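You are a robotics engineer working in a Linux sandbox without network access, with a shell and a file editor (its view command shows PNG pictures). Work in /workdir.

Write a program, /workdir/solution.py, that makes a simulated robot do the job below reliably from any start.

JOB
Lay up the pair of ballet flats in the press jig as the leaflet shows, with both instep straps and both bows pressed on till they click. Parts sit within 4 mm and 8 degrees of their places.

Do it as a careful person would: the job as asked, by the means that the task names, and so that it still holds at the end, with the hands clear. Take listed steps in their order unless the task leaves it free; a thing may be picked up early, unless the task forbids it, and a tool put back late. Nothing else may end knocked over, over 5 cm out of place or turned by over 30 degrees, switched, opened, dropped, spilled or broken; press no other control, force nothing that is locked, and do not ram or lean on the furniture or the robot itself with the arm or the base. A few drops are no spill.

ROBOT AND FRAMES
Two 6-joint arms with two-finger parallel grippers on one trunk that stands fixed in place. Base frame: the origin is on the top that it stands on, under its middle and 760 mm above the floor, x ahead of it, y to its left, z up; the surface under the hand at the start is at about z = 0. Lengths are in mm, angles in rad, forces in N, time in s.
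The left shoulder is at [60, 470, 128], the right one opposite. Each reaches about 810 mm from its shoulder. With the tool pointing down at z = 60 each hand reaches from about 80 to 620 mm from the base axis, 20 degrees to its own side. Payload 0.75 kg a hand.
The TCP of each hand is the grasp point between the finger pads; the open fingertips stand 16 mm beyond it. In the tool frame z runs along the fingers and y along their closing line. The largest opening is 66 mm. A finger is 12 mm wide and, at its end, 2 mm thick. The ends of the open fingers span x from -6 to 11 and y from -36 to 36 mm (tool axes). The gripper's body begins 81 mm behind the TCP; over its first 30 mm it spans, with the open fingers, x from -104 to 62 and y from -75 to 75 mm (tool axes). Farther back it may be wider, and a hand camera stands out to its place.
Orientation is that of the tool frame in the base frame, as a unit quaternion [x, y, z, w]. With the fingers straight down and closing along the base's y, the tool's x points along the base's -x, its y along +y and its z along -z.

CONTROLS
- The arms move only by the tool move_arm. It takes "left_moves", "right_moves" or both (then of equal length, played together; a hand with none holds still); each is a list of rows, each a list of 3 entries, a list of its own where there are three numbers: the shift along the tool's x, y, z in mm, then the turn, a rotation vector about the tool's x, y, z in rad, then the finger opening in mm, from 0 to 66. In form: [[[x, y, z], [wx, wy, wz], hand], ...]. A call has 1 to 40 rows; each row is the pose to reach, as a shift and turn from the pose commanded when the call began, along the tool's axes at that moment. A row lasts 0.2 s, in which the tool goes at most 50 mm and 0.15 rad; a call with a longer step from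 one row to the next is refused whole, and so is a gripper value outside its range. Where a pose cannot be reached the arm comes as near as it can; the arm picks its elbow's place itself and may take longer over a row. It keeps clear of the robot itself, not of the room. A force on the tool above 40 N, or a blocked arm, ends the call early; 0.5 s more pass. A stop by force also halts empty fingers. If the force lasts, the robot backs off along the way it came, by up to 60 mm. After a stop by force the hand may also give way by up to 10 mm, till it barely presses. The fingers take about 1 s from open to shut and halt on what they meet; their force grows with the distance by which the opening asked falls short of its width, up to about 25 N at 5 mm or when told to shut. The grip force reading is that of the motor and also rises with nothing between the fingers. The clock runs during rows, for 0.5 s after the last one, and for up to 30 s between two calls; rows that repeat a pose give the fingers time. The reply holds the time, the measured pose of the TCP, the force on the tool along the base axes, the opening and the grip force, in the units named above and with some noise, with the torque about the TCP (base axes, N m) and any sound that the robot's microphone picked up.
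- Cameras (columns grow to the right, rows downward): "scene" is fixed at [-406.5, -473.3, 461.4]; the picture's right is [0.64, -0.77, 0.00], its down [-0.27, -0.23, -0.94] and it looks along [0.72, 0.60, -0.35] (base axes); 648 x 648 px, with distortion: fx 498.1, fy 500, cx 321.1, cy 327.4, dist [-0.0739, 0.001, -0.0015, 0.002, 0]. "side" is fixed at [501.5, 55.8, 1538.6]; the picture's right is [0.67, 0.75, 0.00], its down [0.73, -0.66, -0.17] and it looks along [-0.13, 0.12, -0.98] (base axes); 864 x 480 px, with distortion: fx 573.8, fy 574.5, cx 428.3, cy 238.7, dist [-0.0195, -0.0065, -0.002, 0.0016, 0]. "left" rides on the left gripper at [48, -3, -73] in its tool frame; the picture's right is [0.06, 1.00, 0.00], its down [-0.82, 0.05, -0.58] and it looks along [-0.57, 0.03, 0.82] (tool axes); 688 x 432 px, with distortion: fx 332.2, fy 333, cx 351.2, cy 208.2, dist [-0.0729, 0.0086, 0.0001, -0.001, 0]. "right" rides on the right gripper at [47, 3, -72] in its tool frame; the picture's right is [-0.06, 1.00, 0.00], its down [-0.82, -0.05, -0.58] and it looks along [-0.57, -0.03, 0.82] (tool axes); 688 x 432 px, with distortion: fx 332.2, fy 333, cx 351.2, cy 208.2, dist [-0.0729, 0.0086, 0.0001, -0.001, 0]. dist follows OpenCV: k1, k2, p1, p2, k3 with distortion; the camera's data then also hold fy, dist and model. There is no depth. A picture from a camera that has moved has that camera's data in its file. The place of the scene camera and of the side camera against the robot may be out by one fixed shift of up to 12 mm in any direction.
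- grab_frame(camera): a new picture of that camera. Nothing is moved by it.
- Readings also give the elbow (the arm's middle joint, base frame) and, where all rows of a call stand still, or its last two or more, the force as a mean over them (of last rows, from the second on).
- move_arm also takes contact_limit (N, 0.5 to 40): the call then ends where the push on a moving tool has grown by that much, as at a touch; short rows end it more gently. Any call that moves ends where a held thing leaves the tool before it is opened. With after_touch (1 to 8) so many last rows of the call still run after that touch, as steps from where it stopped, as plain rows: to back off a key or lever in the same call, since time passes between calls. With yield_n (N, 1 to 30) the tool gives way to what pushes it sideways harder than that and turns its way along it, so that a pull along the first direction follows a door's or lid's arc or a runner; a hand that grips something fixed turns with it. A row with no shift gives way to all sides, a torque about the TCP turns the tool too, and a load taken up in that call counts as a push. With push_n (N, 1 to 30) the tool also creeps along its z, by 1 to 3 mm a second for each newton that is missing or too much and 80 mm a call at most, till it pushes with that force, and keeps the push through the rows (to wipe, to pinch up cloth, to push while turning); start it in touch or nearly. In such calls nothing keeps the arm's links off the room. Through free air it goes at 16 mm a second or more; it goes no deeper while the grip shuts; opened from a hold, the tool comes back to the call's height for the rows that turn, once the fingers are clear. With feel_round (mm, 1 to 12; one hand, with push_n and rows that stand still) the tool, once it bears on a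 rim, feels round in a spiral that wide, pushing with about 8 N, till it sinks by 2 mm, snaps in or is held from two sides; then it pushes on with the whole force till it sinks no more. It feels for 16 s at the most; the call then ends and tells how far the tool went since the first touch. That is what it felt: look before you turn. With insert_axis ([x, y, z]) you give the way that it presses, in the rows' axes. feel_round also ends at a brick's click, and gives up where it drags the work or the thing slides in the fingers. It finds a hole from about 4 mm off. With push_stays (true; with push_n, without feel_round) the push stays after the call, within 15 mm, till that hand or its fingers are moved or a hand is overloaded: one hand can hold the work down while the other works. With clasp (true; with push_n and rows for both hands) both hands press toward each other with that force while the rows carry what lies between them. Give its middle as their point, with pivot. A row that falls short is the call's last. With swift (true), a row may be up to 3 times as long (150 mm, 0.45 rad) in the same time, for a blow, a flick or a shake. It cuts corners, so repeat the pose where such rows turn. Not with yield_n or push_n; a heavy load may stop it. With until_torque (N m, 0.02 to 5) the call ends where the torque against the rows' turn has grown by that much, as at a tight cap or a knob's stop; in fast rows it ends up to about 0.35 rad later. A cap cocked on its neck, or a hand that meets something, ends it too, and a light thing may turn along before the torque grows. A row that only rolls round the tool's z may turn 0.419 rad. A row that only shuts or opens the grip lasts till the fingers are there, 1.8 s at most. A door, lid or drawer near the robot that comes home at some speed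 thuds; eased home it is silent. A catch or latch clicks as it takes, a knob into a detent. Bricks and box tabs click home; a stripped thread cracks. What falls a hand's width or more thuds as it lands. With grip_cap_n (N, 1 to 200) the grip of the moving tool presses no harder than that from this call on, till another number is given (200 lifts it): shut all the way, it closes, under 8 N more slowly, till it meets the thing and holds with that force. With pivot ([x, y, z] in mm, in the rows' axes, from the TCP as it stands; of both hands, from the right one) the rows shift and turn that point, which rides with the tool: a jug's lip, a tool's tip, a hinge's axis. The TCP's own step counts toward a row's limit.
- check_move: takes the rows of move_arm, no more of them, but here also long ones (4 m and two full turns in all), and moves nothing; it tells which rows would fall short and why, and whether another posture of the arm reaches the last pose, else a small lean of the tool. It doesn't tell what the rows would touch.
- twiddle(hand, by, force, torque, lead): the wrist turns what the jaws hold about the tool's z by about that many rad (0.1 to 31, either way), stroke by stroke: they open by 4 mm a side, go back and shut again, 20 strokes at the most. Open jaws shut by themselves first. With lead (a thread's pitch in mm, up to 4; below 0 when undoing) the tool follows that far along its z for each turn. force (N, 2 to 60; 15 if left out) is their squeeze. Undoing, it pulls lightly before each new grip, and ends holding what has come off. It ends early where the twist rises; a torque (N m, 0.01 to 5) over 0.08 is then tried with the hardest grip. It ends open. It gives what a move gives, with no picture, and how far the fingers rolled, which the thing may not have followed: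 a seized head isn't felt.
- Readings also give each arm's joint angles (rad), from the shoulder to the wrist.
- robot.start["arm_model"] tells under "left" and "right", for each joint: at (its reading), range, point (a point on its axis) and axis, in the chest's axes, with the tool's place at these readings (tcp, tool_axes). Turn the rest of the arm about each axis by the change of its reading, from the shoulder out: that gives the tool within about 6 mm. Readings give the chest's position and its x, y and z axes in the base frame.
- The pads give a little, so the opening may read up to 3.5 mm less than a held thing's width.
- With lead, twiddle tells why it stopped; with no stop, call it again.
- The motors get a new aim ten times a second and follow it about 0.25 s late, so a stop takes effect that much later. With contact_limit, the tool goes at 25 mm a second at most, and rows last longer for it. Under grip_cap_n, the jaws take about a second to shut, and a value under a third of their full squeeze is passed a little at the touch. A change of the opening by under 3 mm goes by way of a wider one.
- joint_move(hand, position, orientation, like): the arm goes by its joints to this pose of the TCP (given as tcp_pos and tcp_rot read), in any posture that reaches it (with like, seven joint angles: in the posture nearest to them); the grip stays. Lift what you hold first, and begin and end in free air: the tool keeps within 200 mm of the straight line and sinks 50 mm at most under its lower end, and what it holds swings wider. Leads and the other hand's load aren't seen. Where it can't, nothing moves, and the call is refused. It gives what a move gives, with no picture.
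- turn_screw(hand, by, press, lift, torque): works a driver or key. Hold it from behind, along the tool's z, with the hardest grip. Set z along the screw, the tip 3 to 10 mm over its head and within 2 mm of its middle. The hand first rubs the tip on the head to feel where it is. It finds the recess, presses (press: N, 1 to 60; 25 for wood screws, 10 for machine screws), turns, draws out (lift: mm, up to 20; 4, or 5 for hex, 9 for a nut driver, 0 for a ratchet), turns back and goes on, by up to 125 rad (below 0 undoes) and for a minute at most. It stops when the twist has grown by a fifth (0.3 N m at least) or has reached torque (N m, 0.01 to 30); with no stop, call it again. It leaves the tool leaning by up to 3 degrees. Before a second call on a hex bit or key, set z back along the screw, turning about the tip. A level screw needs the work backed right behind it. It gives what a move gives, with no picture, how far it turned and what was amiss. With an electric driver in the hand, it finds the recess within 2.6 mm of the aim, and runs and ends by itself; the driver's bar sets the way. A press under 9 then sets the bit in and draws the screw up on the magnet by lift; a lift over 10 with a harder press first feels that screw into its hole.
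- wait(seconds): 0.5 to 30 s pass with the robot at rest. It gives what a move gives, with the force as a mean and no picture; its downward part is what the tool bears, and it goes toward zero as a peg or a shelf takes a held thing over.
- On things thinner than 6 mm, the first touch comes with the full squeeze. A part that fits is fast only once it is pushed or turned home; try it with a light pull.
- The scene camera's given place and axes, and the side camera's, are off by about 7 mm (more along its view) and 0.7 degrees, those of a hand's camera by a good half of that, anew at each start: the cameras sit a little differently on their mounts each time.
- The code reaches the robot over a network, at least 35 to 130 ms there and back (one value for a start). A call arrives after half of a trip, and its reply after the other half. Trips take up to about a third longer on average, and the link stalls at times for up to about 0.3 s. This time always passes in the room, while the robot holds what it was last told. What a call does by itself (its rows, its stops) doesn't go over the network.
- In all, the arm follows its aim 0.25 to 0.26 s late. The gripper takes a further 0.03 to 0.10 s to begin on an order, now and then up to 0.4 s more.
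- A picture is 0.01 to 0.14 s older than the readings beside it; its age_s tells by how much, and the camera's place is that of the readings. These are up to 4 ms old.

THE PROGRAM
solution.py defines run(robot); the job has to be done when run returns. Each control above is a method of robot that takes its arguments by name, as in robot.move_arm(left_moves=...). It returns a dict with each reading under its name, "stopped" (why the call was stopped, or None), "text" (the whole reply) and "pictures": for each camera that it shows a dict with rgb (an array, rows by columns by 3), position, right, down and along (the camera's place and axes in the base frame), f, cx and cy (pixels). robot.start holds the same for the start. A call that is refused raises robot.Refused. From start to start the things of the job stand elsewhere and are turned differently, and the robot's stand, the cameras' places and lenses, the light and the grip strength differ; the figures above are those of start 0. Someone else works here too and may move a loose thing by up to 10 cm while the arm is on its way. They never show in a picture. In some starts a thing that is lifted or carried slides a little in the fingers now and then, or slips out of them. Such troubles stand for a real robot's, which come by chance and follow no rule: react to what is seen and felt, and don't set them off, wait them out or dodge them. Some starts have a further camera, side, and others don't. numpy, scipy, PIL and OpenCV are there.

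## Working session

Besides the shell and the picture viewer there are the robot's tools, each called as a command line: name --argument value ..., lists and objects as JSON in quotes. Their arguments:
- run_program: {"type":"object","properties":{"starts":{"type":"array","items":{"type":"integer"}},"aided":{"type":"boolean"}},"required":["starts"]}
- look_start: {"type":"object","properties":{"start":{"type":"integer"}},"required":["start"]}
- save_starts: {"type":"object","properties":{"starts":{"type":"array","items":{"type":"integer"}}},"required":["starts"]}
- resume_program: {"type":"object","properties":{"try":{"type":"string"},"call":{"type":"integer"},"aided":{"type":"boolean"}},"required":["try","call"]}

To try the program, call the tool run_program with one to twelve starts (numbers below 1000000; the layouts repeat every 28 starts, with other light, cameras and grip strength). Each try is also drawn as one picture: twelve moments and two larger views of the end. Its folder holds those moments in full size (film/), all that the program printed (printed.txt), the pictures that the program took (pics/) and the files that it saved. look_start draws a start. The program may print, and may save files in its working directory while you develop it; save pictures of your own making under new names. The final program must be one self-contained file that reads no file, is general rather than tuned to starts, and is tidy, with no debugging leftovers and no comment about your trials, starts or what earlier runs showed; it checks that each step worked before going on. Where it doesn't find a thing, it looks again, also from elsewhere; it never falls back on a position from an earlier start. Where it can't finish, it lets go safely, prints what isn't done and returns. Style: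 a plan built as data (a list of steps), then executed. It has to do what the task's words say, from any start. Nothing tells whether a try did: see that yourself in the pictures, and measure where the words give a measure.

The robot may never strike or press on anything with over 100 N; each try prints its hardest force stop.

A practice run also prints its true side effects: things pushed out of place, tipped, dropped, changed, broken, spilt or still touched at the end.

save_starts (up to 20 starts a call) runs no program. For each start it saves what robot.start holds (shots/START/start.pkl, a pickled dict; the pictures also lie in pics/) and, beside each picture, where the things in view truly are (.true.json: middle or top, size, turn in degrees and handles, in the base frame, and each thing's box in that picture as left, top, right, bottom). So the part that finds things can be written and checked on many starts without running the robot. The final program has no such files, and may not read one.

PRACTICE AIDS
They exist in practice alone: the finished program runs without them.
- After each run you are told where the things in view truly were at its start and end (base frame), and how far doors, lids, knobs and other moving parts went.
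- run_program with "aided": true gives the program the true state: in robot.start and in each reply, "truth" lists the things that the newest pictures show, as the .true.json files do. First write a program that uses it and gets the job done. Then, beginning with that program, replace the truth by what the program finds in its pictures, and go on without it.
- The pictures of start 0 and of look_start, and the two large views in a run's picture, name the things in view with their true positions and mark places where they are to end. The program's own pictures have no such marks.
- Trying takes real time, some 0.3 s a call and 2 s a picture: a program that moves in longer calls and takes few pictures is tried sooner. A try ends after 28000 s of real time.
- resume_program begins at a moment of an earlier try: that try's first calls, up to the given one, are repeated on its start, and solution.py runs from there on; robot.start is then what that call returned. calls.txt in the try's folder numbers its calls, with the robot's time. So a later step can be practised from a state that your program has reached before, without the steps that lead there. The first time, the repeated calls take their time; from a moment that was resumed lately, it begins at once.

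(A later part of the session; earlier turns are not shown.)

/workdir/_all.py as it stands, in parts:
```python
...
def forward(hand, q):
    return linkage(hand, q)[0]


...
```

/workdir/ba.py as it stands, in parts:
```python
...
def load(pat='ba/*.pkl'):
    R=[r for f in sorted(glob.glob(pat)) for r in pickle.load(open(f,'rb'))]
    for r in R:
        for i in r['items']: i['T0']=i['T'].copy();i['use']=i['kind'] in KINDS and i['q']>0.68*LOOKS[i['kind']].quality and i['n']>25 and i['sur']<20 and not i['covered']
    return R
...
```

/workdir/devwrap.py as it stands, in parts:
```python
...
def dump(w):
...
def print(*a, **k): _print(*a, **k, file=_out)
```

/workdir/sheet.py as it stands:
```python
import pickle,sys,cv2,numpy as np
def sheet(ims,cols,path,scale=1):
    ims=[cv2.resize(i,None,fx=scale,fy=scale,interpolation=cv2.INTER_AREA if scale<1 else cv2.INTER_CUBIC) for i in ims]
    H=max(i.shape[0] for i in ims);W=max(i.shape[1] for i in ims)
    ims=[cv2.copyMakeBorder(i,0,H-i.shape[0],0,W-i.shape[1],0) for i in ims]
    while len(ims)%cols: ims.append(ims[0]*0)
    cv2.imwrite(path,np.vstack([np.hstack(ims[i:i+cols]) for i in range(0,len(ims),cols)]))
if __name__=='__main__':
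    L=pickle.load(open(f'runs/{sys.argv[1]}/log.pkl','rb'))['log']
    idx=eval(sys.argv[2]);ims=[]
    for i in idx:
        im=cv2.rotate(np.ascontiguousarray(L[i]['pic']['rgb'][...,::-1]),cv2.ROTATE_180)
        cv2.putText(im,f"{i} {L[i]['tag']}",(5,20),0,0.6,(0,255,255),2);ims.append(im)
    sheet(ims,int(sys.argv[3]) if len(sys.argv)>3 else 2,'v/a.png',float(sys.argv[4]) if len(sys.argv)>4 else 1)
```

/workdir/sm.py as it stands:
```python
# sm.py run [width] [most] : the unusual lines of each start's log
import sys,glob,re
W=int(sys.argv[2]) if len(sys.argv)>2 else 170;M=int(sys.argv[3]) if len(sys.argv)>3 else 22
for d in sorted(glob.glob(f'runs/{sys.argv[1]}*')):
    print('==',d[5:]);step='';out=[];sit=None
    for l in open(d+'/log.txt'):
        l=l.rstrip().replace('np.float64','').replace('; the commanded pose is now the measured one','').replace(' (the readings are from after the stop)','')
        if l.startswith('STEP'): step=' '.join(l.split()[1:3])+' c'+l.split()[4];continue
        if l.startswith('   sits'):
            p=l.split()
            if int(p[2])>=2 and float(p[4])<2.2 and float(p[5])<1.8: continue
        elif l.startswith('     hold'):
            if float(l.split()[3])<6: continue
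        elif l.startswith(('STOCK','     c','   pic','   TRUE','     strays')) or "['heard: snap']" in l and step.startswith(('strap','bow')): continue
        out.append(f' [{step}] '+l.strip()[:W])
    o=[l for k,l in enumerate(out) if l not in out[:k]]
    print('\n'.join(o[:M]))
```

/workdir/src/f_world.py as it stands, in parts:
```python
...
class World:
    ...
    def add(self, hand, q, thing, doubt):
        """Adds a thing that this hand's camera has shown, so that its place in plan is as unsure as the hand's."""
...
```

run_program --starts '[46,47,48,49,50,51,52,53]' --aided true

```text
start 46: the program ran to its end; ended at 1176 s after 1241 calls; force stops 0; side effects: none; picture: runs/020_start46/film.png
truly, at the start (base frame, mm): low heel middle [584.0, 353.0, 7.0], turned -79.0 degrees; left cup sole middle [265.0, 333.0, 7.0], turned -86.0 degrees; steel shank middle [367.0, 506.0, 17.0], turned -106.0 degrees; forefoot cushion middle [297.0, 525.0, 17.0], turned -106.0 degrees; left insole middle [283.0, 446.0, 17.0], turned -106.0 degrees; gel heel pad middle [237.0, 542.0, 18.0], turned -106.0 degrees; left pink upper middle [257.0, 216.0, 22.0], turned -83.0 degrees; low heel middle [596.0, -237.0, 7.0], turned -73.0 degrees; right cup sole middle [348.0, -170.0, 7.0], turned -91.0 degrees; steel shank middle [246.0, -372.0, 17.0], turned -85.0 degrees; forefoot cushion middle [318.0, -366.0, 17.0], turned -85.0 degrees; right insole middle [293.0, -288.0, 17.0], turned -85.0 degrees; gel heel pad middle [380.0, -360.0, 18.0], turned -85.0 degrees; right pink upper middle [146.0, -184.0, 22.0], turned 180.0 degrees; instep strap middle [445.0, 212.0, 15.0], turned 121.0 degrees; white bow middle [527.0, 474.0, 5.0],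 turned -67.0 degrees
truly, at the end (base frame, mm): low heel middle [248.0, 102.0, 17.0], turned -90.0 degrees; left cup sole middle [319.0, 101.0, 25.0], turned -90.0 degrees; steel shank middle [300.0, 101.0, 23.0], turned 91.0 degrees; forefoot cushion middle [360.0, 101.0, 23.0], turned -89.0 degrees; left insole middle [319.0, 101.0, 27.0], turned -91.0 degrees; gel heel pad middle [252.0, 101.0, 28.0], turned -90.0 degrees; left pink upper middle [319.0, 101.0, 50.0], turned -90.0 degrees; low heel middle [248.0, -2.0, 17.0], turned -90.0 degrees; right cup sole middle [319.0, -2.0, 25.0], turned -90.0 degrees; steel shank middle [300.0, -1.0, 23.0], turned -90.0 degrees; forefoot cushion middle [360.0, -1.0, 23.0], turned -90.0 degrees; right insole middle [319.0, -2.0, 27.0], turned -90.0 degrees; gel heel pad middle [252.0, -1.0, 28.0], turned 91.0 degrees; right pink upper middle [319.0, -1.0, 50.0], turned -90.0 degrees; instep strap middle [307.0, 103.0, 62.0], turned -90.0 degrees; white bow middle [370.0, 99.0, 64.0], turned 89.0 degrees

start 47: the program ran to its end; ended at 1010 s after 993 calls; force stops 0; side effects: none; picture: runs/020_start47/film.png
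truly, at the start (base frame, mm): low heel middle [552.0, 458.0, 7.0], turned 91.0 degrees; left cup sole middle [139.0, 197.0, 7.0], turned -179.0 degrees; steel shank middle [376.0, 531.0, 17.0], turned -93.0 degrees; forefoot cushion middle [303.0, 534.0, 17.0], turned -93.0 degrees; left insole middle [307.0, 454.0, 17.0], turned -93.0 degrees; gel heel pad middle [241.0, 538.0, 18.0], turned -93.0 degrees; left pink upper middle [303.0, 295.0, 22.0], turned -100.0 degrees; low heel middle [226.0, -427.0, 7.0], turned -176.0 degrees; right cup sole middle [316.0, -113.0, 7.0], turned -77.0 degrees; steel shank middle [240.0, -330.0, 17.0], turned -90.0 degrees; forefoot cushion middle [313.0, -330.0, 17.0], turned -90.0 degrees; right insole middle [295.0, -250.0, 17.0], turned -90.0 degrees; gel heel pad middle [375.0, -330.0, 18.0], turned -90.0 degrees; right pink upper middle [131.0, -33.0, 22.0], turned 1.0 degrees; instep strap middle [249.0, 623.0, 15.0], turned 168.0 degrees; white bow middle [472.0, 548.0, 5.0], turned -102.0 degrees
truly, at the end (base frame, mm): low heel middle [248.0, 152.0, 17.0], turned -90.0 degrees; left cup sole middle [319.0, 151.0, 25.0], turned -90.0 degrees; steel shank middle [299.0, 151.0, 23.0], turned 89.0 degrees; forefoot cushion middle [360.0, 152.0, 23.0], turned -89.0 degrees; left insole middle [319.0, 152.0, 27.0], turned -90.0 degrees; gel heel pad middle [251.0, 152.0, 28.0], turned -90.0 degrees; left pink upper middle [319.0, 151.0, 50.0], turned -91.0 degrees; low heel middle [248.0, 48.0, 17.0], turned -90.0 degrees; right cup sole middle [319.0, 49.0, 25.0], turned -90.0 degrees; steel shank middle [300.0, 49.0, 23.0], turned -89.0 degrees; right insole middle [319.0, 49.0, 27.0], turned -90.0 degrees;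 gel heel pad middle [252.0, 48.0, 28.0], turned -89.0 degrees; right pink upper middle [320.0, 49.0, 50.0], turned -90.0 degrees; instep strap middle [307.0, 153.0, 62.0], turned -90.0 degrees; white bow middle [370.0, 149.0, 64.0], turned -89.0 degrees; instep strap middle [308.0, 48.0, 62.0], turned 90.0 degrees

start 48: the program ran to its end; ended at 844 s after 781 calls; force stops 0; side effects: none; picture: runs/020_start48/film.png
truly, at the start (base frame, mm): low heel middle [493.0, 603.0, 7.0], turned 56.0 degrees; left cup sole middle [300.0, 352.0, 7.0], turned -92.0 degrees; steel shank middle [364.0, 553.0, 17.0], turned -78.0 degrees; forefoot cushion middle [293.0, 538.0, 17.0], turned -78.0 degrees; left insole middle [317.0, 461.0, 17.0], turned -78.0 degrees; gel heel pad middle [232.0, 525.0, 18.0], turned -78.0 degrees; left pink upper middle [326.0, 265.0, 22.0], turned -88.0 degrees; low heel middle [507.0, -262.0, 7.0], turned -2.0 degrees; right cup sole middle [29.0, -225.0, 7.0], turned 147.0 degrees; steel shank middle [245.0, -304.0, 17.0], turned -98.0 degrees; forefoot cushion middle [317.0, -315.0, 17.0], turned -98.0 degrees; right insole middle [311.0, -233.0, 17.0], turned -98.0 degrees; gel heel pad middle [379.0, -324.0, 18.0], turned -98.0 degrees; right pink upper middle [291.0, -75.0, 22.0], turned 77.0 degrees; instep strap middle [517.0, 344.0, 15.0], turned -157.0 degrees; white bow middle [450.0, 404.0, 5.0], turned -79.0 degrees
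truly, at the end (base frame, mm): low heel middle [248.0, 152.0, 17.0], turned -89.0 degrees; left cup sole middle [319.0, 152.0, 25.0], turned -90.0 degrees; steel shank middle [300.0, 152.0, 23.0], turned -90.0 degrees; forefoot cushion middle [360.0, 152.0, 23.0], turned -90.0 degrees; left insole middle [320.0, 152.0, 27.0], turned -90.0 degrees; gel heel pad middle [252.0, 151.0, 28.0], turned -90.0 degrees; left pink upper middle [319.0, 152.0, 50.0], turned -89.0 degrees; low heel middle [248.0, 48.0, 17.0], turned -90.0 degrees; right cup sole middle [320.0, 49.0, 25.0], turned -90.0 degrees; steel shank middle [302.0, 50.0, 23.0], turned -90.0 degrees; forefoot cushion middle [362.0, 49.0, 23.0], turned 90.0 degrees; right insole middle [320.0, 49.0, 27.0], turned -90.0 degrees; gel heel pad middle [253.0, 49.0, 28.0], turned -90.0 degrees; right pink upper middle [321.0, 49.0, 50.0], turned -90.0 degrees; instep strap middle [307.0, 153.0, 62.0], turned 91.0 degrees; white bow middle [370.0, 150.0, 64.0], turned -89.0 degrees

start 49: the program ran to its end; ended at 928 s after 921 calls; force stops 0; side effects: none; picture: runs/020_start49/film.png
truly, at the start (base frame, mm): low heel middle [508.0, 390.0, 7.0], turned -146.0 degrees; left cup sole middle [297.0, 338.0, 7.0], turned -94.0 degrees; steel shank middle [367.0, 527.0, 17.0], turned -93.0 degrees; forefoot cushion middle [294.0, 530.0, 17.0], turned -93.0 degrees; left insole middle [298.0, 450.0, 17.0], turned -93.0 degrees; gel heel pad middle [232.0, 533.0, 18.0], turned -93.0 degrees; left pink upper middle [110.0, 179.0, 22.0], turned 153.0 degrees; low heel middle [390.0, -167.0, 7.0], turned 125.0 degrees; right cup sole middle [147.0, -226.0, 7.0], turned -2.0 degrees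; steel shank middle [266.0, -344.0, 17.0], turned -86.0 degrees; forefoot cushion middle [339.0, -339.0, 17.0], turned -86.0 degrees; right insole middle [315.0, -260.0, 17.0], turned -86.0 degrees; gel heel pad middle [401.0, -334.0, 18.0], turned -86.0 degrees; right pink upper middle [310.0, -72.0, 22.0], turned -89.0 degrees; instep strap middle [270.0, 230.0, 15.0], turned -160.0 degrees; white bow middle [539.0, 489.0, 5.0], turned -133.0 degrees
truly, at the end (base frame, mm): low heel middle [248.0, 151.0, 17.0], turned -90.0 degrees; left cup sole middle [319.0, 151.0, 25.0], turned -90.0 degrees; steel shank middle [299.0, 152.0, 23.0], turned 90.0 degrees; forefoot cushion middle [360.0, 151.0, 23.0], turned 91.0 degrees; left insole middle [319.0, 151.0, 27.0], turned -90.0 degrees; gel heel pad middle [252.0, 150.0, 28.0], turned -90.0 degrees; left pink upper middle [319.0, 151.0, 50.0], turned -91.0 degrees; low heel middle [248.0, 48.0, 17.0], turned -90.0 degrees; right cup sole middle [319.0, 48.0, 25.0], turned -90.0 degrees; steel shank middle [301.0, 49.0, 23.0], turned 89.0 degrees; forefoot cushion middle [360.0, 48.0, 23.0], turned 89.0 degrees; right insole middle [319.0, 48.0, 27.0], turned -90.0 degrees; gel heel pad middle [252.0, 48.0, 28.0], turned -90.0 degrees; right pink upper middle [320.0, 48.0, 50.0], turned -90.0 degrees; instep strap middle [307.0, 153.0, 62.0], turned 90.0 degrees; white bow middle [370.0, 148.0, 64.0], turned -89.0 degrees

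start 50: the program ran to its end; ended at 703 s after 722 calls; force stops 0; side effects: none; picture: runs/020_start50/film.png
truly, at the start (base frame, mm): low heel middle [498.0, 359.0, 7.0], turned -119.0 degrees; left cup sole middle [340.0, 344.0, 7.0], turned -73.0 degrees; steel shank middle [362.0, 559.0, 17.0], turned -80.0 degrees; forefoot cushion middle [290.0, 547.0, 17.0], turned -80.0 degrees; left insole middle [312.0, 469.0, 17.0], turned -80.0 degrees; gel heel pad middle [229.0, 536.0, 18.0], turned -80.0 degrees; left pink upper middle [126.0, 195.0, 22.0], turned -175.0 degrees; low heel middle [356.0, -428.0, 7.0], turned 160.0 degrees; right cup sole middle [329.0, -164.0, 7.0], turned -90.0 degrees; steel shank middle [253.0, -335.0, 17.0], turned -92.0 degrees; forefoot cushion middle [326.0, -337.0, 17.0], turned -92.0 degrees; right insole middle [312.0, -257.0, 17.0], turned -92.0 degrees; gel heel pad middle [388.0, -340.0, 18.0], turned -92.0 degrees; right pink upper middle [253.0, -53.0, 22.0], turned -92.0 degrees; instep strap middle [543.0, 464.0, 15.0], turned -149.0 degrees; white bow middle [460.0, 471.0, 5.0], turned -66.0 degrees
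truly, at the end (base frame, mm): low heel middle [248.0, 152.0, 17.0], turned -89.0 degrees; left cup sole middle [319.0, 152.0, 25.0], turned -90.0 degrees; steel shank middle [299.0, 152.0, 23.0], turned -89.0 degrees; forefoot cushion middle [359.0, 151.0, 23.0], turned -90.0 degrees; left insole middle [319.0, 152.0, 27.0], turned -90.0 degrees; gel heel pad middle [252.0, 151.0, 28.0], turned -90.0 degrees; left pink upper middle [319.0, 152.0, 50.0], turned -90.0 degrees; low heel middle [248.0, 48.0, 17.0], turned -90.0 degrees; right cup sole middle [319.0, 49.0, 25.0], turned -90.0 degrees; steel shank middle [300.0, 49.0, 23.0], turned -90.0 degrees; forefoot cushion middle [360.0, 49.0, 23.0], turned -90.0 degrees; right insole middle [319.0, 49.0, 27.0], turned -90.0 degrees; gel heel pad middle [252.0, 49.0, 28.0], turned -90.0 degrees; right pink upper middle [320.0, 49.0, 50.0], turned -90.0 degrees; instep strap middle [307.0, 153.0, 62.0], turned -90.0 degrees; white bow middle [370.0, 149.0, 64.0], turned -90.0 degrees

start 51: the program ran to its end; ended at 734 s after 736 calls; force stops 0; side effects: none; picture: runs/020_start51/film.png
truly, at the start (base frame, mm): low heel middle [292.0, 507.0, 7.0], turned -71.0 degrees; left cup sole middle [294.0, 254.0, 7.0], turned -89.0 degrees; steel shank middle [382.0, 422.0, 17.0], turned -91.0 degrees; forefoot cushion middle [309.0, 423.0, 17.0], turned -91.0 degrees; left insole middle [316.0, 343.0, 17.0], turned -91.0 degrees; gel heel pad middle [247.0, 424.0, 18.0], turned -91.0 degrees; left pink upper middle [191.0, 120.0, 22.0], turned -70.0 degrees; low heel middle [525.0, -268.0, 7.0], turned 1.0 degrees; right cup sole middle [252.0, -265.0, 7.0], turned -82.0 degrees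; steel shank middle [267.0, -452.0, 17.0], turned -88.0 degrees; forefoot cushion middle [340.0, -449.0, 17.0], turned -88.0 degrees; right insole middle [319.0, -370.0, 17.0], turned -88.0 degrees; gel heel pad middle [402.0, -447.0, 18.0], turned -88.0 degrees; right pink upper middle [303.0, -168.0, 22.0], turned -92.0 degrees; instep strap middle [620.0, 323.0, 15.0], turned 48.0 degrees; white bow middle [518.0, 406.0, 5.0], turned -115.0 degrees
truly, at the end (base frame, mm): low heel middle [248.0, 51.0, 17.0], turned -89.0 degrees; left cup sole middle [319.0, 51.0, 25.0], turned -90.0 degrees; steel shank middle [301.0, 51.0, 23.0], turned -89.0 degrees; forefoot cushion middle [360.0, 52.0, 23.0], turned 90.0 degrees; left insole middle [318.0, 51.0, 27.0], turned -90.0 degrees; gel heel pad middle [251.0, 50.0, 28.0], turned -89.0 degrees; left pink upper middle [320.0, 51.0, 50.0], turned -90.0 degrees; low heel middle [248.0, -52.0, 17.0], turned -89.0 degrees; right cup sole middle [319.0, -51.0, 25.0], turned -90.0 degrees; steel shank middle [300.0, -52.0, 23.0], turned -90.0 degrees; forefoot cushion middle [360.0, -51.0, 23.0], turned -90.0 degrees; right insole middle [319.0, -52.0, 27.0], turned -90.0 degrees; gel heel pad middle [252.0, -52.0, 28.0], turned -90.0 degrees; right pink upper middle [319.0, -51.0, 50.0], turned -90.0 degrees; instep strap middle [308.0, 53.0, 62.0], turned -90.0 degrees; white bow middle [371.0, 49.0, 64.0], turned -90.0 degrees

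start 52: the program ran to its end; ended at 775 s after 721 calls; force stops 0; side effects: none; picture: runs/020_start52/film.png
truly, at the start (base frame, mm): low heel middle [554.0, 525.0, 7.0], turned -155.0 degrees; left cup sole middle [57.0, 210.0, 7.0], turned -164.0 degrees; steel shank middle [381.0, 472.0, 17.0], turned -95.0 degrees; forefoot cushion middle [308.0, 478.0, 17.0], turned -95.0 degrees; left insole middle [309.0, 398.0, 17.0], turned -95.0 degrees; gel heel pad middle [246.0, 483.0, 18.0], turned -95.0 degrees; left pink upper middle [240.0, 253.0, 22.0], turned -120.0 degrees; low heel middle [589.0, -295.0, 7.0], turned 85.0 degrees; right cup sole middle [353.0, -209.0, 7.0], turned -85.0 degrees; steel shank middle [249.0, -431.0, 17.0], turned -68.0 degrees; forefoot cushion middle [317.0, -404.0, 17.0], turned -68.0 degrees; right insole middle [270.0, -337.0, 17.0], turned -68.0 degrees; gel heel pad middle [374.0, -380.0, 18.0], turned -68.0 degrees; right pink upper middle [236.0, -103.0, 22.0], turned -92.0 degrees; instep strap middle [377.0, 590.0, 15.0], turned -149.0 degrees; white bow middle [472.0, 462.0, 5.0], turned -124.0 degrees
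truly, at the end (base frame, mm): low heel middle [248.0, 102.0, 17.0], turned -90.0 degrees; left cup sole middle [319.0, 102.0, 25.0], turned -90.0 degrees; steel shank middle [299.0, 102.0, 23.0], turned -90.0 degrees; forefoot cushion middle [360.0, 102.0, 23.0], turned -90.0 degrees; left insole middle [319.0, 102.0, 27.0], turned -90.0 degrees; gel heel pad middle [251.0, 102.0, 28.0], turned -90.0 degrees; left pink upper middle [320.0, 102.0, 50.0], turned -90.0 degrees; low heel middle [249.0, -2.0, 17.0], turned -90.0 degrees; right cup sole middle [319.0, -1.0, 25.0], turned -90.0 degrees; steel shank middle [300.0, -1.0, 23.0], turned -91.0 degrees; forefoot cushion middle [360.0, -1.0, 23.0], turned -90.0 degrees; right insole middle [319.0, -1.0, 27.0], turned -90.0 degrees; gel heel pad middle [251.0, 0.0, 28.0], turned -91.0 degrees; right pink upper middle [320.0, -1.0, 50.0], turned -89.0 degrees; instep strap middle [308.0, 104.0, 62.0], turned -90.0 degrees; white bow middle [371.0, 100.0, 64.0], turned -90.0 degrees

start 53: the program ran to its end; ended at 834 s after 838 calls; force stops 0; side effects: none; picture: runs/020_start53/film.png
truly, at the start (base frame, mm): low heel middle [589.0, 379.0, 7.0], turned 176.0 degrees; left cup sole middle [353.0, 197.0, 7.0], turned -140.0 degrees; steel shank middle [371.0, 438.0, 17.0], turned -92.0 degrees; forefoot cushion middle [298.0, 440.0, 17.0], turned -92.0 degrees; left insole middle [303.0, 360.0, 17.0], turned -92.0 degrees; gel heel pad middle [236.0, 442.0, 18.0], turned -92.0 degrees; left pink upper middle [141.0, 27.0, 22.0], turned -174.0 degrees; low heel middle [609.0, -220.0, 7.0], turned 44.0 degrees; right cup sole middle [267.0, -252.0, 7.0], turned -91.0 degrees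; steel shank middle [254.0, -442.0, 17.0], turned -87.0 degrees; forefoot cushion middle [327.0, -439.0, 17.0], turned -87.0 degrees; right insole middle [305.0, -360.0, 17.0], turned -87.0 degrees; gel heel pad middle [389.0, -436.0, 18.0], turned -87.0 degrees; right pink upper middle [296.0, -167.0, 22.0], turned -91.0 degrees; instep strap middle [512.0, 455.0, 15.0], turned 145.0 degrees; white bow middle [464.0, 359.0, 5.0], turned -70.0 degrees
truly, at the end (base frame, mm): low heel middle [248.0, 52.0, 17.0], turned -89.0 degrees; left cup sole middle [319.0, 52.0, 25.0], turned -90.0 degrees; steel shank middle [300.0, 52.0, 23.0], turned -89.0 degrees; left insole middle [319.0, 52.0, 27.0], turned -90.0 degrees; gel heel pad middle [251.0, 52.0, 28.0], turned -90.0 degrees; left pink upper middle [319.0, 52.0, 50.0], turned -90.0 degrees; low heel middle [248.0, -52.0, 17.0], turned -90.0 degrees; right cup sole middle [319.0, -52.0, 25.0], turned -90.0 degrees; steel shank middle [299.0, -52.0, 23.0], turned -90.0 degrees; right insole middle [319.0, -52.0, 27.0], turned -90.0 degrees; gel heel pad middle [252.0, -52.0, 28.0], turned -89.0 degrees; right pink upper middle [319.0, -52.0, 50.0], turned -90.0 degrees; instep strap middle [307.0, 54.0, 62.0], turned -90.0 degrees; white bow middle [370.0, 50.0, 64.0], turned 90.0 degrees; instep strap middle [307.0, -53.0, 62.0], turned 90.0 degrees; white bow middle [370.0, -50.0, 64.0], turned -90.0 degrees
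```

```bash
cd /workdir; python3 sm.py 020 190 30
```

```text
== 020_start46
 [heel -1 c94] hold right cost 7.1 [ 7.   0.   1.8  5.5  0.  45.6] lean 26
 [insole -1 c400] sits insole 2 free 0.9 1.8 0.97 0.93 seated 0.97/2 0.82/3
 [bow 1 c689] SEARCH bow 8 views cpu 5: bow+1 top2 [534.3 465.9   4.4] yaw 22 lean 0 q0.76 TRUE [527.0, 474.0, 5.0] 23.0 tilt 0
 [bow 1 c689] RELAY bow+1 top2 [534.3 465.9   4.4] yaw 22 lean 0 q0.76
 [bow 1 c689] hold left cost 34.7 [ 0.   0.   1.2  5.4  0.  36.3] lean 42
 [bow 1 c689] LOST bow [125. 260.  10.]
 [bow 1 c689] SEARCH bow 4 views cpu 4: bow+1 top1 [129.7 261.6   8.8] yaw 1 lean 0 q0.88 TRUE [125.0, 262.0, 9.0] 2.0 tilt 90
 [bow 1 c689] RELAY bow+1 top1 [129.7 261.6   8.8] yaw 1 lean 0 q0.88
 [bow 1 c689] REFUSED 809 joint_move it found no way there; nothing moved
 [bow 1 c689] REFUSED 811 joint_move it found no way there; nothing moved
 [bow 1 c689] REFUSED 813 joint_move it found no way there; nothing moved
 [bow 1 c689] REFUSED 816 joint_move it found no way there; nothing moved
 [bow 1 c689] REFUSED 817 joint_move it found no way there; nothing moved
 [bow 1 c689] REFUSED 819 joint_move it found no way there; nothing moved
 [bow 1 c689] bow: the left arm finds no clear way
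 [bow 1 c689] LOST bow [130. 260.   0.]
 [bow 1 c689] SEARCH bow 4 views cpu 4: bow+1 top1 [129.5 259.3   8.9] yaw 0 lean 0 q0.87 TRUE [125.0, 260.0, 9.0] 1.0 tilt 90
 [bow 1 c689] RELAY bow+1 top1 [129.5 259.3   8.9] yaw 0 lean 0 q0.87
 [bow 1 c689] REFUSED 853 joint_move it found no way there; nothing moved
 [bow 1 c689] REFUSED 855 joint_move it found no way there; nothing moved
 [bow 1 c689] REFUSED 858 joint_move it found no way there; nothing moved
 [bow 1 c689] REFUSED 859 joint_move it found no way there; nothing moved
 [bow 1 c689] REFUSED 861 joint_move it found no way there; nothing moved
 [bow 1 c689] REFUSED 863 joint_move it found no way there; nothing moved
 [bow 1 c689] SEARCH bow 4 views cpu 4: bow+1 top1 [130.3 259.1   8.8] yaw -0 lean 0 q0.88 TRUE [126.0, 260.0, 9.0] 1.0 tilt 90
 [bow 1 c689] RELAY bow+1 top1 [130.3 259.1   8.8] yaw -0 lean 0 q0.88
 [bow 1 c689] REFUSED 897 joint_move it found no way there; nothing moved
 [bow 1 c689] REFUSED 899 joint_move it found no way there; nothing moved
 [bow 1 c689] REFUSED 902 joint_move it found no way there; nothing moved
 [bow 1 c689] REFUSED 903 joint_move it found no way there; nothing moved
== 020_start47
 [heel 1 c49] sits heel 2 free 1.3 3.9 0.85 0.88 seated 0.78/4 0.89/7
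 [heel 1 c49] sits heel 3 free 1.4 3.6 0.85 0.88 0.87 seated 0.79/4 0.87/7 0.88/1
 [heel 1 c49] sits heel 4 free 1.3 3.7 0.85 0.88 0.87 0.87 seated 0.78/4 0.88/8 0.84/1 0.84/4
 [heel 1 c49] sits heel 5 free 1.3 3.7 0.85 0.88 0.87 0.87 0.92 seated 0.80/3 0.86/7 0.85/1 0.84/4 0.90/5
 [heel 1 c49] heel: the heel does not sit in its place
 [heel 1 c49] sits heel 2 free 1.4 3.8 0.87 0.90 seated 0.81/4 0.85/8
 [heel 1 c49] sits heel 3 free 1.4 3.6 0.87 0.90 0.89 seated 0.81/4 0.83/8 0.85/1
 [heel 1 c49] sits heel 4 free 1.4 3.7 0.87 0.90 0.89 0.90 seated 0.81/4 0.85/8 0.82/1 0.89/4
 [heel 1 c49] sits heel 5 free 1.4 3.7 0.87 0.90 0.89 0.90 0.93 seated 0.81/4 0.85/8 0.83/1 0.89/4 0.92/3
 [heel -1 c178] REFUSED 182 joint_move it found no way there; nothing moved
 [heel -1 c178] REFUSED 184 joint_move it found no way there; nothing moved
 [heel -1 c178] REFUSED 186 joint_move it found no way there; nothing moved
 [heel -1 c178] REFUSED 189 joint_move it found no way there; nothing moved
 [heel -1 c178] REFUSED 194 joint_move it found no way there; nothing moved
 [heel -1 c178] REFUSED 196 joint_move it found no way there; nothing moved
 [heel -1 c178] heel: the right arm finds no clear way
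 [heel -1 c178] REFUSED 202 joint_move it found no way there; nothing moved
 [heel -1 c178] REFUSED 204 joint_move it found no way there; nothing moved
 [heel -1 c178] REFUSED 207 joint_move it found no way there; nothing moved
 [heel -1 c178] REFUSED 212 joint_move it found no way there; nothing moved
 [heel -1 c178] REFUSED 214 joint_move it found no way there; nothing moved
 [heel -1 c178] REFUSED 216 joint_move it found no way there; nothing moved
 [heel -1 c178] hold right cost 7.4 [ 7.   0.   1.8  5.5  0.  45.6] lean 16
 [heel -1 c178] REFUSED 222 joint_move it found no way there; nothing moved
 [heel -1 c178] REFUSED 225 joint_move it found no way there; nothing moved
 [heel -1 c178] REFUSED 227 joint_move it found no way there; nothing moved
 [heel -1 c178] REFUSED 229 joint_move it found no way there; nothing moved
 [heel -1 c178] REFUSED 232 joint_move it found no way there; nothing moved
 [heel -1 c178] REFUSED 234 joint_move it found no way there; nothing moved
 [heel -1 c178] RELAY heel+1 top0 [ 215.3 -429.2    3.8] yaw -86 lean 0 q0.88
== 020_start48
 [heel -1 c79] sits heel 2 free 1.0 2.8 0.91 0.92 seated 0.89/13 0.93/1
 [heel -1 c79] sits heel 3 free 1.0 3.6 0.91 0.92 0.86 seated 0.89/14 0.94/1 0.85/7
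 [heel -1 c79] sits heel 4 free 1.1 3.7 0.91 0.92 0.86 0.80 seated 0.87/14 0.93/1 0.85/7 0.73/2
 [heel -1 c79] sits heel 5 free 1.2 4.0 0.91 0.92 0.86 0.80 0.87 seated 0.87/14 0.94/1 0.85/7 0.74/2 0.82/5
 [heel -1 c79] heel: the heel does not sit in its place
 [heel -1 c79] sits heel 2 free 1.1 3.8 0.82 0.88 seated 0.84/3 0.86/8
 [heel -1 c79] sits heel 3 free 1.1 3.6 0.82 0.88 0.89 seated 0.83/3 0.86/7 0.91/3
 [heel -1 c79] sits heel 4 free 1.0 3.6 0.82 0.88 0.89 0.84 seated 0.85/3 0.88/5 0.91/3 0.86/2
 [heel -1 c79] sits heel 5 free 2.3 2.9 0.82 0.88 0.89 0.84 0.84 seated 0.86/3 0.85/8 0.92/3 0.86/2 0.84/1
 [shank 1 c264] sits shank 1 free 0.9 0.8 0.91 0.00 seated 0.88/2 0.99/3
 [bow -1 c741] END call 781 real 1104 cpu 62
== 020_start49
 [heel 1 c49] heel: the heel does not come to its place
 [heel 1 c49] LOST heel [130. -40.   0.]
 [heel 1 c49] SEARCH heel 4 views cpu 4: heel+1 top0 [131.  -40.7   3.9] yaw 115 lean 0 q0.93 TRUE [129.0, -43.0, 7.0] 114.0 tilt 0
 [sole -1 c280] RELAY sole-1 top0 [ 322.7 -259.4    6.1] yaw -170 lean 0 q0.69
 [sole -1 c280] hold right cost 66.8 [-25.    1.8  18.4   5.5   0.   50.4] lean 0
 [sole -1 c280] LOST sole [ 323. -259.   -1.]
 [sole -1 c280] sole: the sole is not where it was
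 [shank -1 c382] sits shank 0 free 1.4 0.2 0.00 0.00 seated 0.84/2 0.00/5
 [shank -1 c382] sits shank 1 free 1.0 0.6 0.00 0.00 0.92 seated 0.83/2 0.00/9 0.83/3
 [shank -1 c382] sits shank 1 free 1.0 0.6 0.00 0.00 0.92 0.00 seated 0.75/2 0.00/2 0.87/3 0.93/6
 [gel 1 c576] sits gel 2 free 1.1 1.9 0.98 0.93 seated 0.96/1 0.92/7
 [bow 1 c790] SEARCH bow 8 views cpu 5: bow+1 top2 [540.4 490.7   4.5] yaw -44 lean 0 q0.77 TRUE [539.0, 489.0, 5.0] -43.0 tilt 0
 [bow 1 c790] RELAY bow+1 top2 [540.4 490.7   4.5] yaw -44 lean 0 q0.77
 [bow 1 c790] hold left cost 32.0 [ 0.   0.   1.2  5.4  0.  36.3] lean 42
 [bow 1 c790] REFUSED 823 joint_move it found no way there; nothing moved
 [bow 1 c790] REFUSED 826 joint_move it found no way there; nothing moved
 [bow 1 c790] REFUSED 827 joint_move it found no way there; nothing moved
 [bow 1 c790] REFUSED 829 joint_move it found no way there; nothing moved
 [bow 1 c790] REFUSED 832 joint_move it found no way there; nothing moved
 [bow 1 c790] REFUSED 833 joint_move it found no way there; nothing moved
 [bow 1 c790] bow: the left arm finds no clear way
 [bow 1 c790] LOST bow [230. 320.   0.]
 [bow 1 c790] SEARCH bow 4 views cpu 4: bow+1 top0 [229.5 316.7   4.7] yaw 39 lean 0 q0.74 TRUE [228.0, 315.0, 5.0] 38.0 tilt 0
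 [bow -1 c886] END call 921 real 1191 cpu 74
== 020_start50
 [bow -1 c688] END call 722 real 937 cpu 58
== 020_start51
 [cushion 1 c261] !! 280 joint_move ['heard: thud', 'stopped (left hand): the held thing left the tool']
 [cushion 1 c261] cushion: a move was stopped (stopped (left hand): the held thing left the tool)
 [cushion 1 c261] LOST cushion [355.  54.  76.]
 [cushion 1 c261] SEARCH cushion 4 views cpu 1: cushion+1 top0 [329.9  51.2  26.9] yaw 173 lean 2 q0.94 TRUE [336.0, 47.0, 27.0] -7.0 tilt 0
 [cushion 1 c261] RELAY cushion+1 top0 [329.9  51.2  26.9] yaw 173 lean 2 q0.94
 [bow -1 c696] END call 736 real 964 cpu 60
== 020_start52
 [cushion -1 c322] sits cushion 2 free 1.5 3.1 0.96 0.94 seated 0.98/1 0.98/0
 [bow -1 c677] END call 721 real 1013 cpu 57
== 020_start53
 [heel 1 c49] heel: the heel does not come to its place
 [heel 1 c49] LOST heel [130. 260.   0.]
 [heel 1 c49] SEARCH heel 4 views cpu 4: heel+1 top2 [130.4 256.9   3.7] yaw -142 lean 0 q0.99 TRUE [130.0, 256.0, 7.0] 38.0 tilt 0
 [heel 1 c49] RELAY heel+1 top2 [130.4 256.9   3.7] yaw -142 lean 0 q0.99
 [heel 1 c49] hold left cost 28.1 [-7.   0.   0.2  3.7  0.  45.6] lean 42
 [heel 1 c49] REFUSED 175 joint_move it found no way there; nothing moved
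 [heel 1 c49] REFUSED 176 joint_move it found no way there; nothing moved
 [heel 1 c49] REFUSED 178 joint_move it found no way there; nothing moved
 [heel 1 c49] REFUSED 180 joint_move it found no way there; nothing moved
 [heel 1 c49] REFUSED 183 joint_move it found no way there; nothing moved
 [heel 1 c49] REFUSED 184 joint_move it found no way there; nothing moved
 [heel 1 c49] heel: the left arm finds no clear way
 [heel 1 c49] SEARCH heel 8 views cpu 5: heel+1 top0 [ 59.4 207.3   3.7] yaw -136 lean 0 q0.97 TRUE [59.0, 207.0, 7.0] 224.0 tilt 0
 [bow -1 c808] END call 838 real 1073 cpu 68
```

View /workdir/runs/020_start46/film.png

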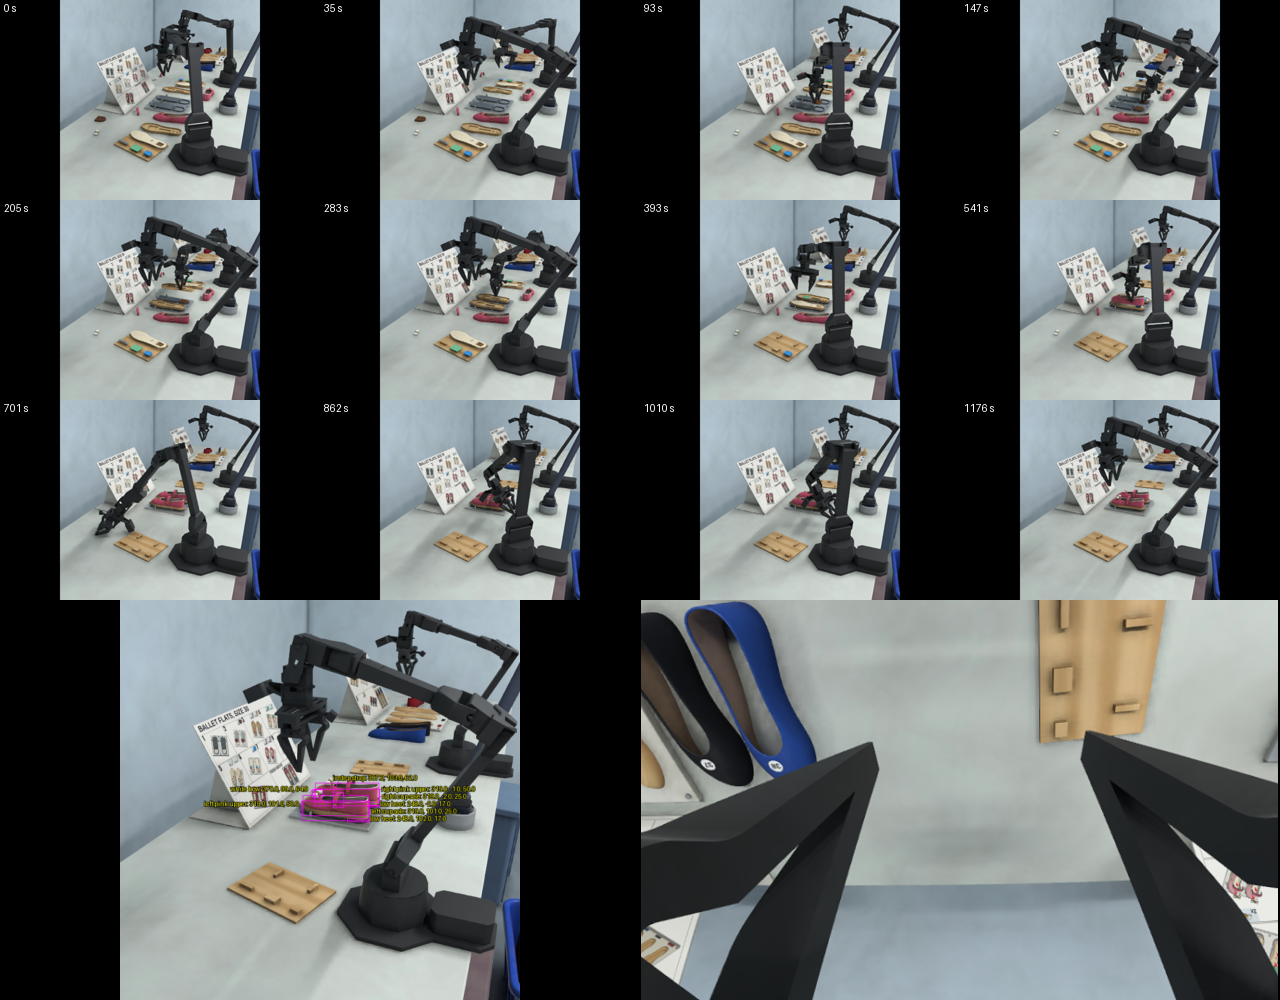

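```bash
cd /workdir; cat > t15.py <<'E'
from rp import *
ok=[];bad=[]
for run in sorted(glob.glob('runs/0*')):
    if not os.path.exists(run+'/calls.pkl'): continue
    try: C=pickle.load(open(run+'/calls.pkl','rb'))
    except Exception as e: continue
    if not isinstance(C,dict) or 'log' not in C: continue
    last=C['start']
    for i,e in enumerate(C['log']):
        if e is None: continue
        nm,kw,r=e
        if nm=='joint_move':
            h=kw['hand'];q0=np.delete(last[h+'_joint angles'],2);c=np.delete(kw['like'],2)
            (bad if isinstance(r,str) else ok).append((run[5:],i+1,h,q0,c,last[h+'_gripper_width']))
        if not isinstance(r,str) and 'left_tcp_pos' in r: last=r
pickle.dump((ok,bad),open('moves.pkl','wb'))
seen=set()
for b in bad:
    k=tuple((b[4]*5).round())+tuple((b[3]*2).round())
    if k not in seen: seen.add(k);print(b[0][1:3],b[0][-2:],b[1],b[2][0],b[3],b[4],forward(b[2],b[3])[:3,3].round(),forward(b[2],b[4])[:3,3].round(),round(b[5]))
E
python3 t15.py | tail -n +8
```

```text
14 45 610 l [ 0.02 -0.52  2.25  0.02  1.44 -0.07] [ 1.73  0.38  1.17  0.03  1.6  -0.04] [252. 462. 172.] [-19.  11. 190.] 66
14 45 642 r [ 0.06 -0.49  1.79 -0.04  1.83  0.08] [ 1.76  0.45  1.07 -0.03  1.61  0.03] [ 263. -466.  302.] [-23.   9. 189.] 66
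14 45 709 r [ 1.26  0.77  0.78 -0.3   1.48  1.29] [ 1.76  0.42  1.09 -0.03  1.61  0.03] [291.  58. 117.] [-22.   4. 198.] 65
19 41 188 l [-0.54  0.09  2.29  1.29  0.45  1.4 ] [-0.59  0.02  2.51  2.15  0.6  -2.54] [446. 604.  58.] [430. 605.  82.] 36
19 41 258 l [0.61 0.24 2.01 0.35 1.45 0.5 ] [-0.57 -0.    2.48  2.01  0.51 -2.39] [237. 263.  57.] [430. 604.  81.] 54
20 46 809 l [0.8  0.03 2.3  0.47 1.32 0.54] [ 1.79  0.16  2.11 -0.53  1.69  2.6 ] [139. 264.  61.] [112. 245. 106.] 36
20 46 811 l [ 0.8  -0.07  2.24  0.45  1.46  0.61] [ 1.79  0.24  2.14 -0.53  1.6   2.66] [139. 265. 101.] [112. 244.  72.] 36
20 46 817 l [ 0.8  -0.07  2.24  0.45  1.47  0.62] [ 1.79  0.1   2.07 -0.54  1.78  2.55] [139. 265. 103.] [112. 245. 136.] 36
20 46 853 l [ 0.81 -0.06  2.23  0.45  1.47  0.61] [ 2.07  0.02  2.49 -0.81  1.35  2.54] [138. 263. 102.] [108. 262.  70.] 36
20 46 855 l [ 0.81 -0.06  2.23  0.44  1.47  0.62] [ 2.07 -0.1   2.46 -0.79  1.45  2.44] [139. 264. 102.] [107. 263. 106.] 36
20 46 859 l [ 0.81 -0.06  2.23  0.44  1.47  0.62] [ 2.07 -0.19  2.41 -0.78  1.55  2.35] [138. 264. 102.] [108. 264. 136.] 36
20 46 897 l [ 0.81 -0.06  2.23  0.45  1.47  0.6 ] [ 2.21  0.14  2.31 -0.7   1.45  2.57] [139. 263. 101.] [ 49. 242.  70.] 37
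20 46 899 l [ 0.81 -0.06  2.23  0.44  1.46  0.61] [ 2.21  0.05  2.28 -0.7   1.55  2.49] [140. 262. 102.] [ 49. 243. 105.] 37
20 46 903 l [ 0.81 -0.05  2.23  0.44  1.48  0.61] [ 2.2  -0.01  2.23 -0.7   1.64  2.41] [138. 264. 101.] [ 49. 238. 134.] 37
20 46 984 l [ 0.81 -0.05  2.22  0.44  1.48  0.61] [ 1.48  0.08  2.4  -0.76  1.4   2.56] [140. 263. 102.] [211. 309.  71.] 36
20 46 986 l [ 0.81 -0.05  2.22  0.44  1.48  0.61] [ 1.48 -0.02  2.37 -0.75  1.51  2.47] [141. 263. 102.] [211. 310. 105.] 36
20 46 990 l [ 0.81 -0.05  2.22  0.44  1.48  0.62] [ 1.48 -0.11  2.33 -0.74  1.59  2.39] [140. 263. 102.] [210. 311. 137.] 36
20 46 1028 l [0.81 0.04 2.29 0.46 1.32 0.54] [ 1.49  0.38  1.9  -0.25  1.79  2.87] [138. 263.  60.] [127. 237.  73.] 36
20 46 1029 l [0.81 0.04 2.29 0.46 1.32 0.54] [ 1.49  0.31  1.88 -0.25  1.88  2.85] [138. 263.  60.] [127. 237. 107.] 36
20 46 1031 l [ 0.81 -0.06  2.23  0.45  1.47  0.6 ] [ 1.49  0.38  1.9  -0.25  1.79  2.87] [139. 262. 101.] [127. 237.  73.] 36
20 46 1033 l [ 0.81 -0.06  2.23  0.44  1.47  0.6 ] [ 1.49  0.31  1.88 -0.25  1.88  2.85] [139. 263. 102.] [127. 237. 107.] 36
20 46 1037 l [ 0.81 -0.06  2.23  0.44  1.47  0.6 ] [ 1.49  0.26  1.84 -0.26  1.97  2.83] [139. 262. 102.] [126. 238. 137.] 36
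20 46 1071 l [0.81 0.04 2.29 0.46 1.33 0.55] [ 1.48  0.37  1.78 -0.26  1.91  2.83] [138. 262.  61.] [132. 216. 107.] 36
20 46 1075 l [ 0.81 -0.06  2.23  0.45  1.47  0.62] [ 1.48  0.37  1.78 -0.26  1.91  2.83] [139. 262. 102.] [132. 216. 107.] 36
20 46 1113 l [0.81 0.04 2.29 0.46 1.33 0.55] [ 1.47  0.43  1.68 -0.28  1.95  2.81] [139. 262.  60.] [139. 195. 108.] 36
20 47 182 r [ 0.77 -0.3   2.52 -0.35  1.2   2.47] [ 0.67 -0.32  2.58 -0.38  1.13  2.44] [ 219. -405.   68.] [ 222. -428.   57.] 66
20 47 184 r [ 0.68 -0.41  2.49 -0.36  1.32  2.36] [ 0.67 -0.31  2.58 -0.38  1.13  2.44] [ 221. -427.   98.] [ 221. -428.   56.] 66
20 47 186 r [ 0.76 -0.37  2.45 -0.34  1.32  2.41] [ 0.67 -0.31  2.58 -0.38  1.13  2.44] [ 221. -406.   99.] [ 221. -428.   56.] 66
20 47 202 r [ 0.63 -0.41  2.54 -0.38  1.25 -0.8 ] [ 0.7  -0.29  2.58 -0.37  1.13 -0.67] [ 222. -439.   85.] [ 218. -421.   52.] 66
20 47 204 r [ 0.7  -0.41  2.48 -0.34  1.32 -0.76] [ 0.7  -0.29  2.58 -0.37  1.13 -0.67] [ 219. -422.   98.] [ 219. -422.   53.] 66
20 47 222 r [ 0.54 -0.55  2.43 -0.23  1.36 -0.98] [ 0.54 -0.4   2.61 -0.26  1.04 -0.89] [ 220. -425.  130.] [ 221. -424.   55.] 66
20 47 309 r [0.02 0.54 1.4  0.45 1.76 0.67] [ 0.15  0.38  1.95 -0.49  1.89  2.81] [ 445. -377.   97.] [ 294. -524.   99.] 45
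20 47 313 r [0.02 0.54 1.4  0.45 1.77 0.67] [ 0.14  0.34  1.89 -0.52  1.97  2.74] [ 445. -376.   98.] [ 305. -528.  129.] 45
20 49 823 l [-0.36  0.25  1.85  1.03  0.86  1.52] [ 0.64  0.16  2.14  0.68  1.7  -2.65] [538. 514. 116.] [155. 245. 117.] 36
20 49 827 l [-0.36  0.26  1.86  1.02  0.86  1.52] [ 0.64  0.11  2.08  0.7   1.79 -2.59] [536. 512. 113.] [156. 242. 148.] 36
20 49 829 l [-0.36  0.2   1.81  0.96  0.92  1.61] [ 0.64  0.11  2.08  0.7   1.79 -2.59] [536. 512. 147.] [156. 242. 148.] 36
20 49 833 l [-0.36  0.2   1.81  0.97  0.92  1.61] [ 0.63  0.02  2.04  0.71  1.9  -2.52] [536. 512. 146.] [152. 249. 189.] 36
20 53 175 l [ 0.54 -0.1   2.53  0.79  1.14  0.79] [ 0.63  0.37  2.07  0.63  1.79 -2.7 ] [151. 265.  58.] [162. 254.  90.] 45
20 53 178 l [ 0.54 -0.24  2.46  0.74  1.29  0.92] [ 0.63  0.37  2.07  0.63  1.79 -2.7 ] [150. 265. 104.] [162. 254.  90.] 45
20 53 184 l [ 0.55 -0.23  2.46  0.73  1.29  0.93] [ 0.63  0.26  2.05  0.65  1.91 -2.62] [149. 266. 103.] [161. 255. 135.] 45
```

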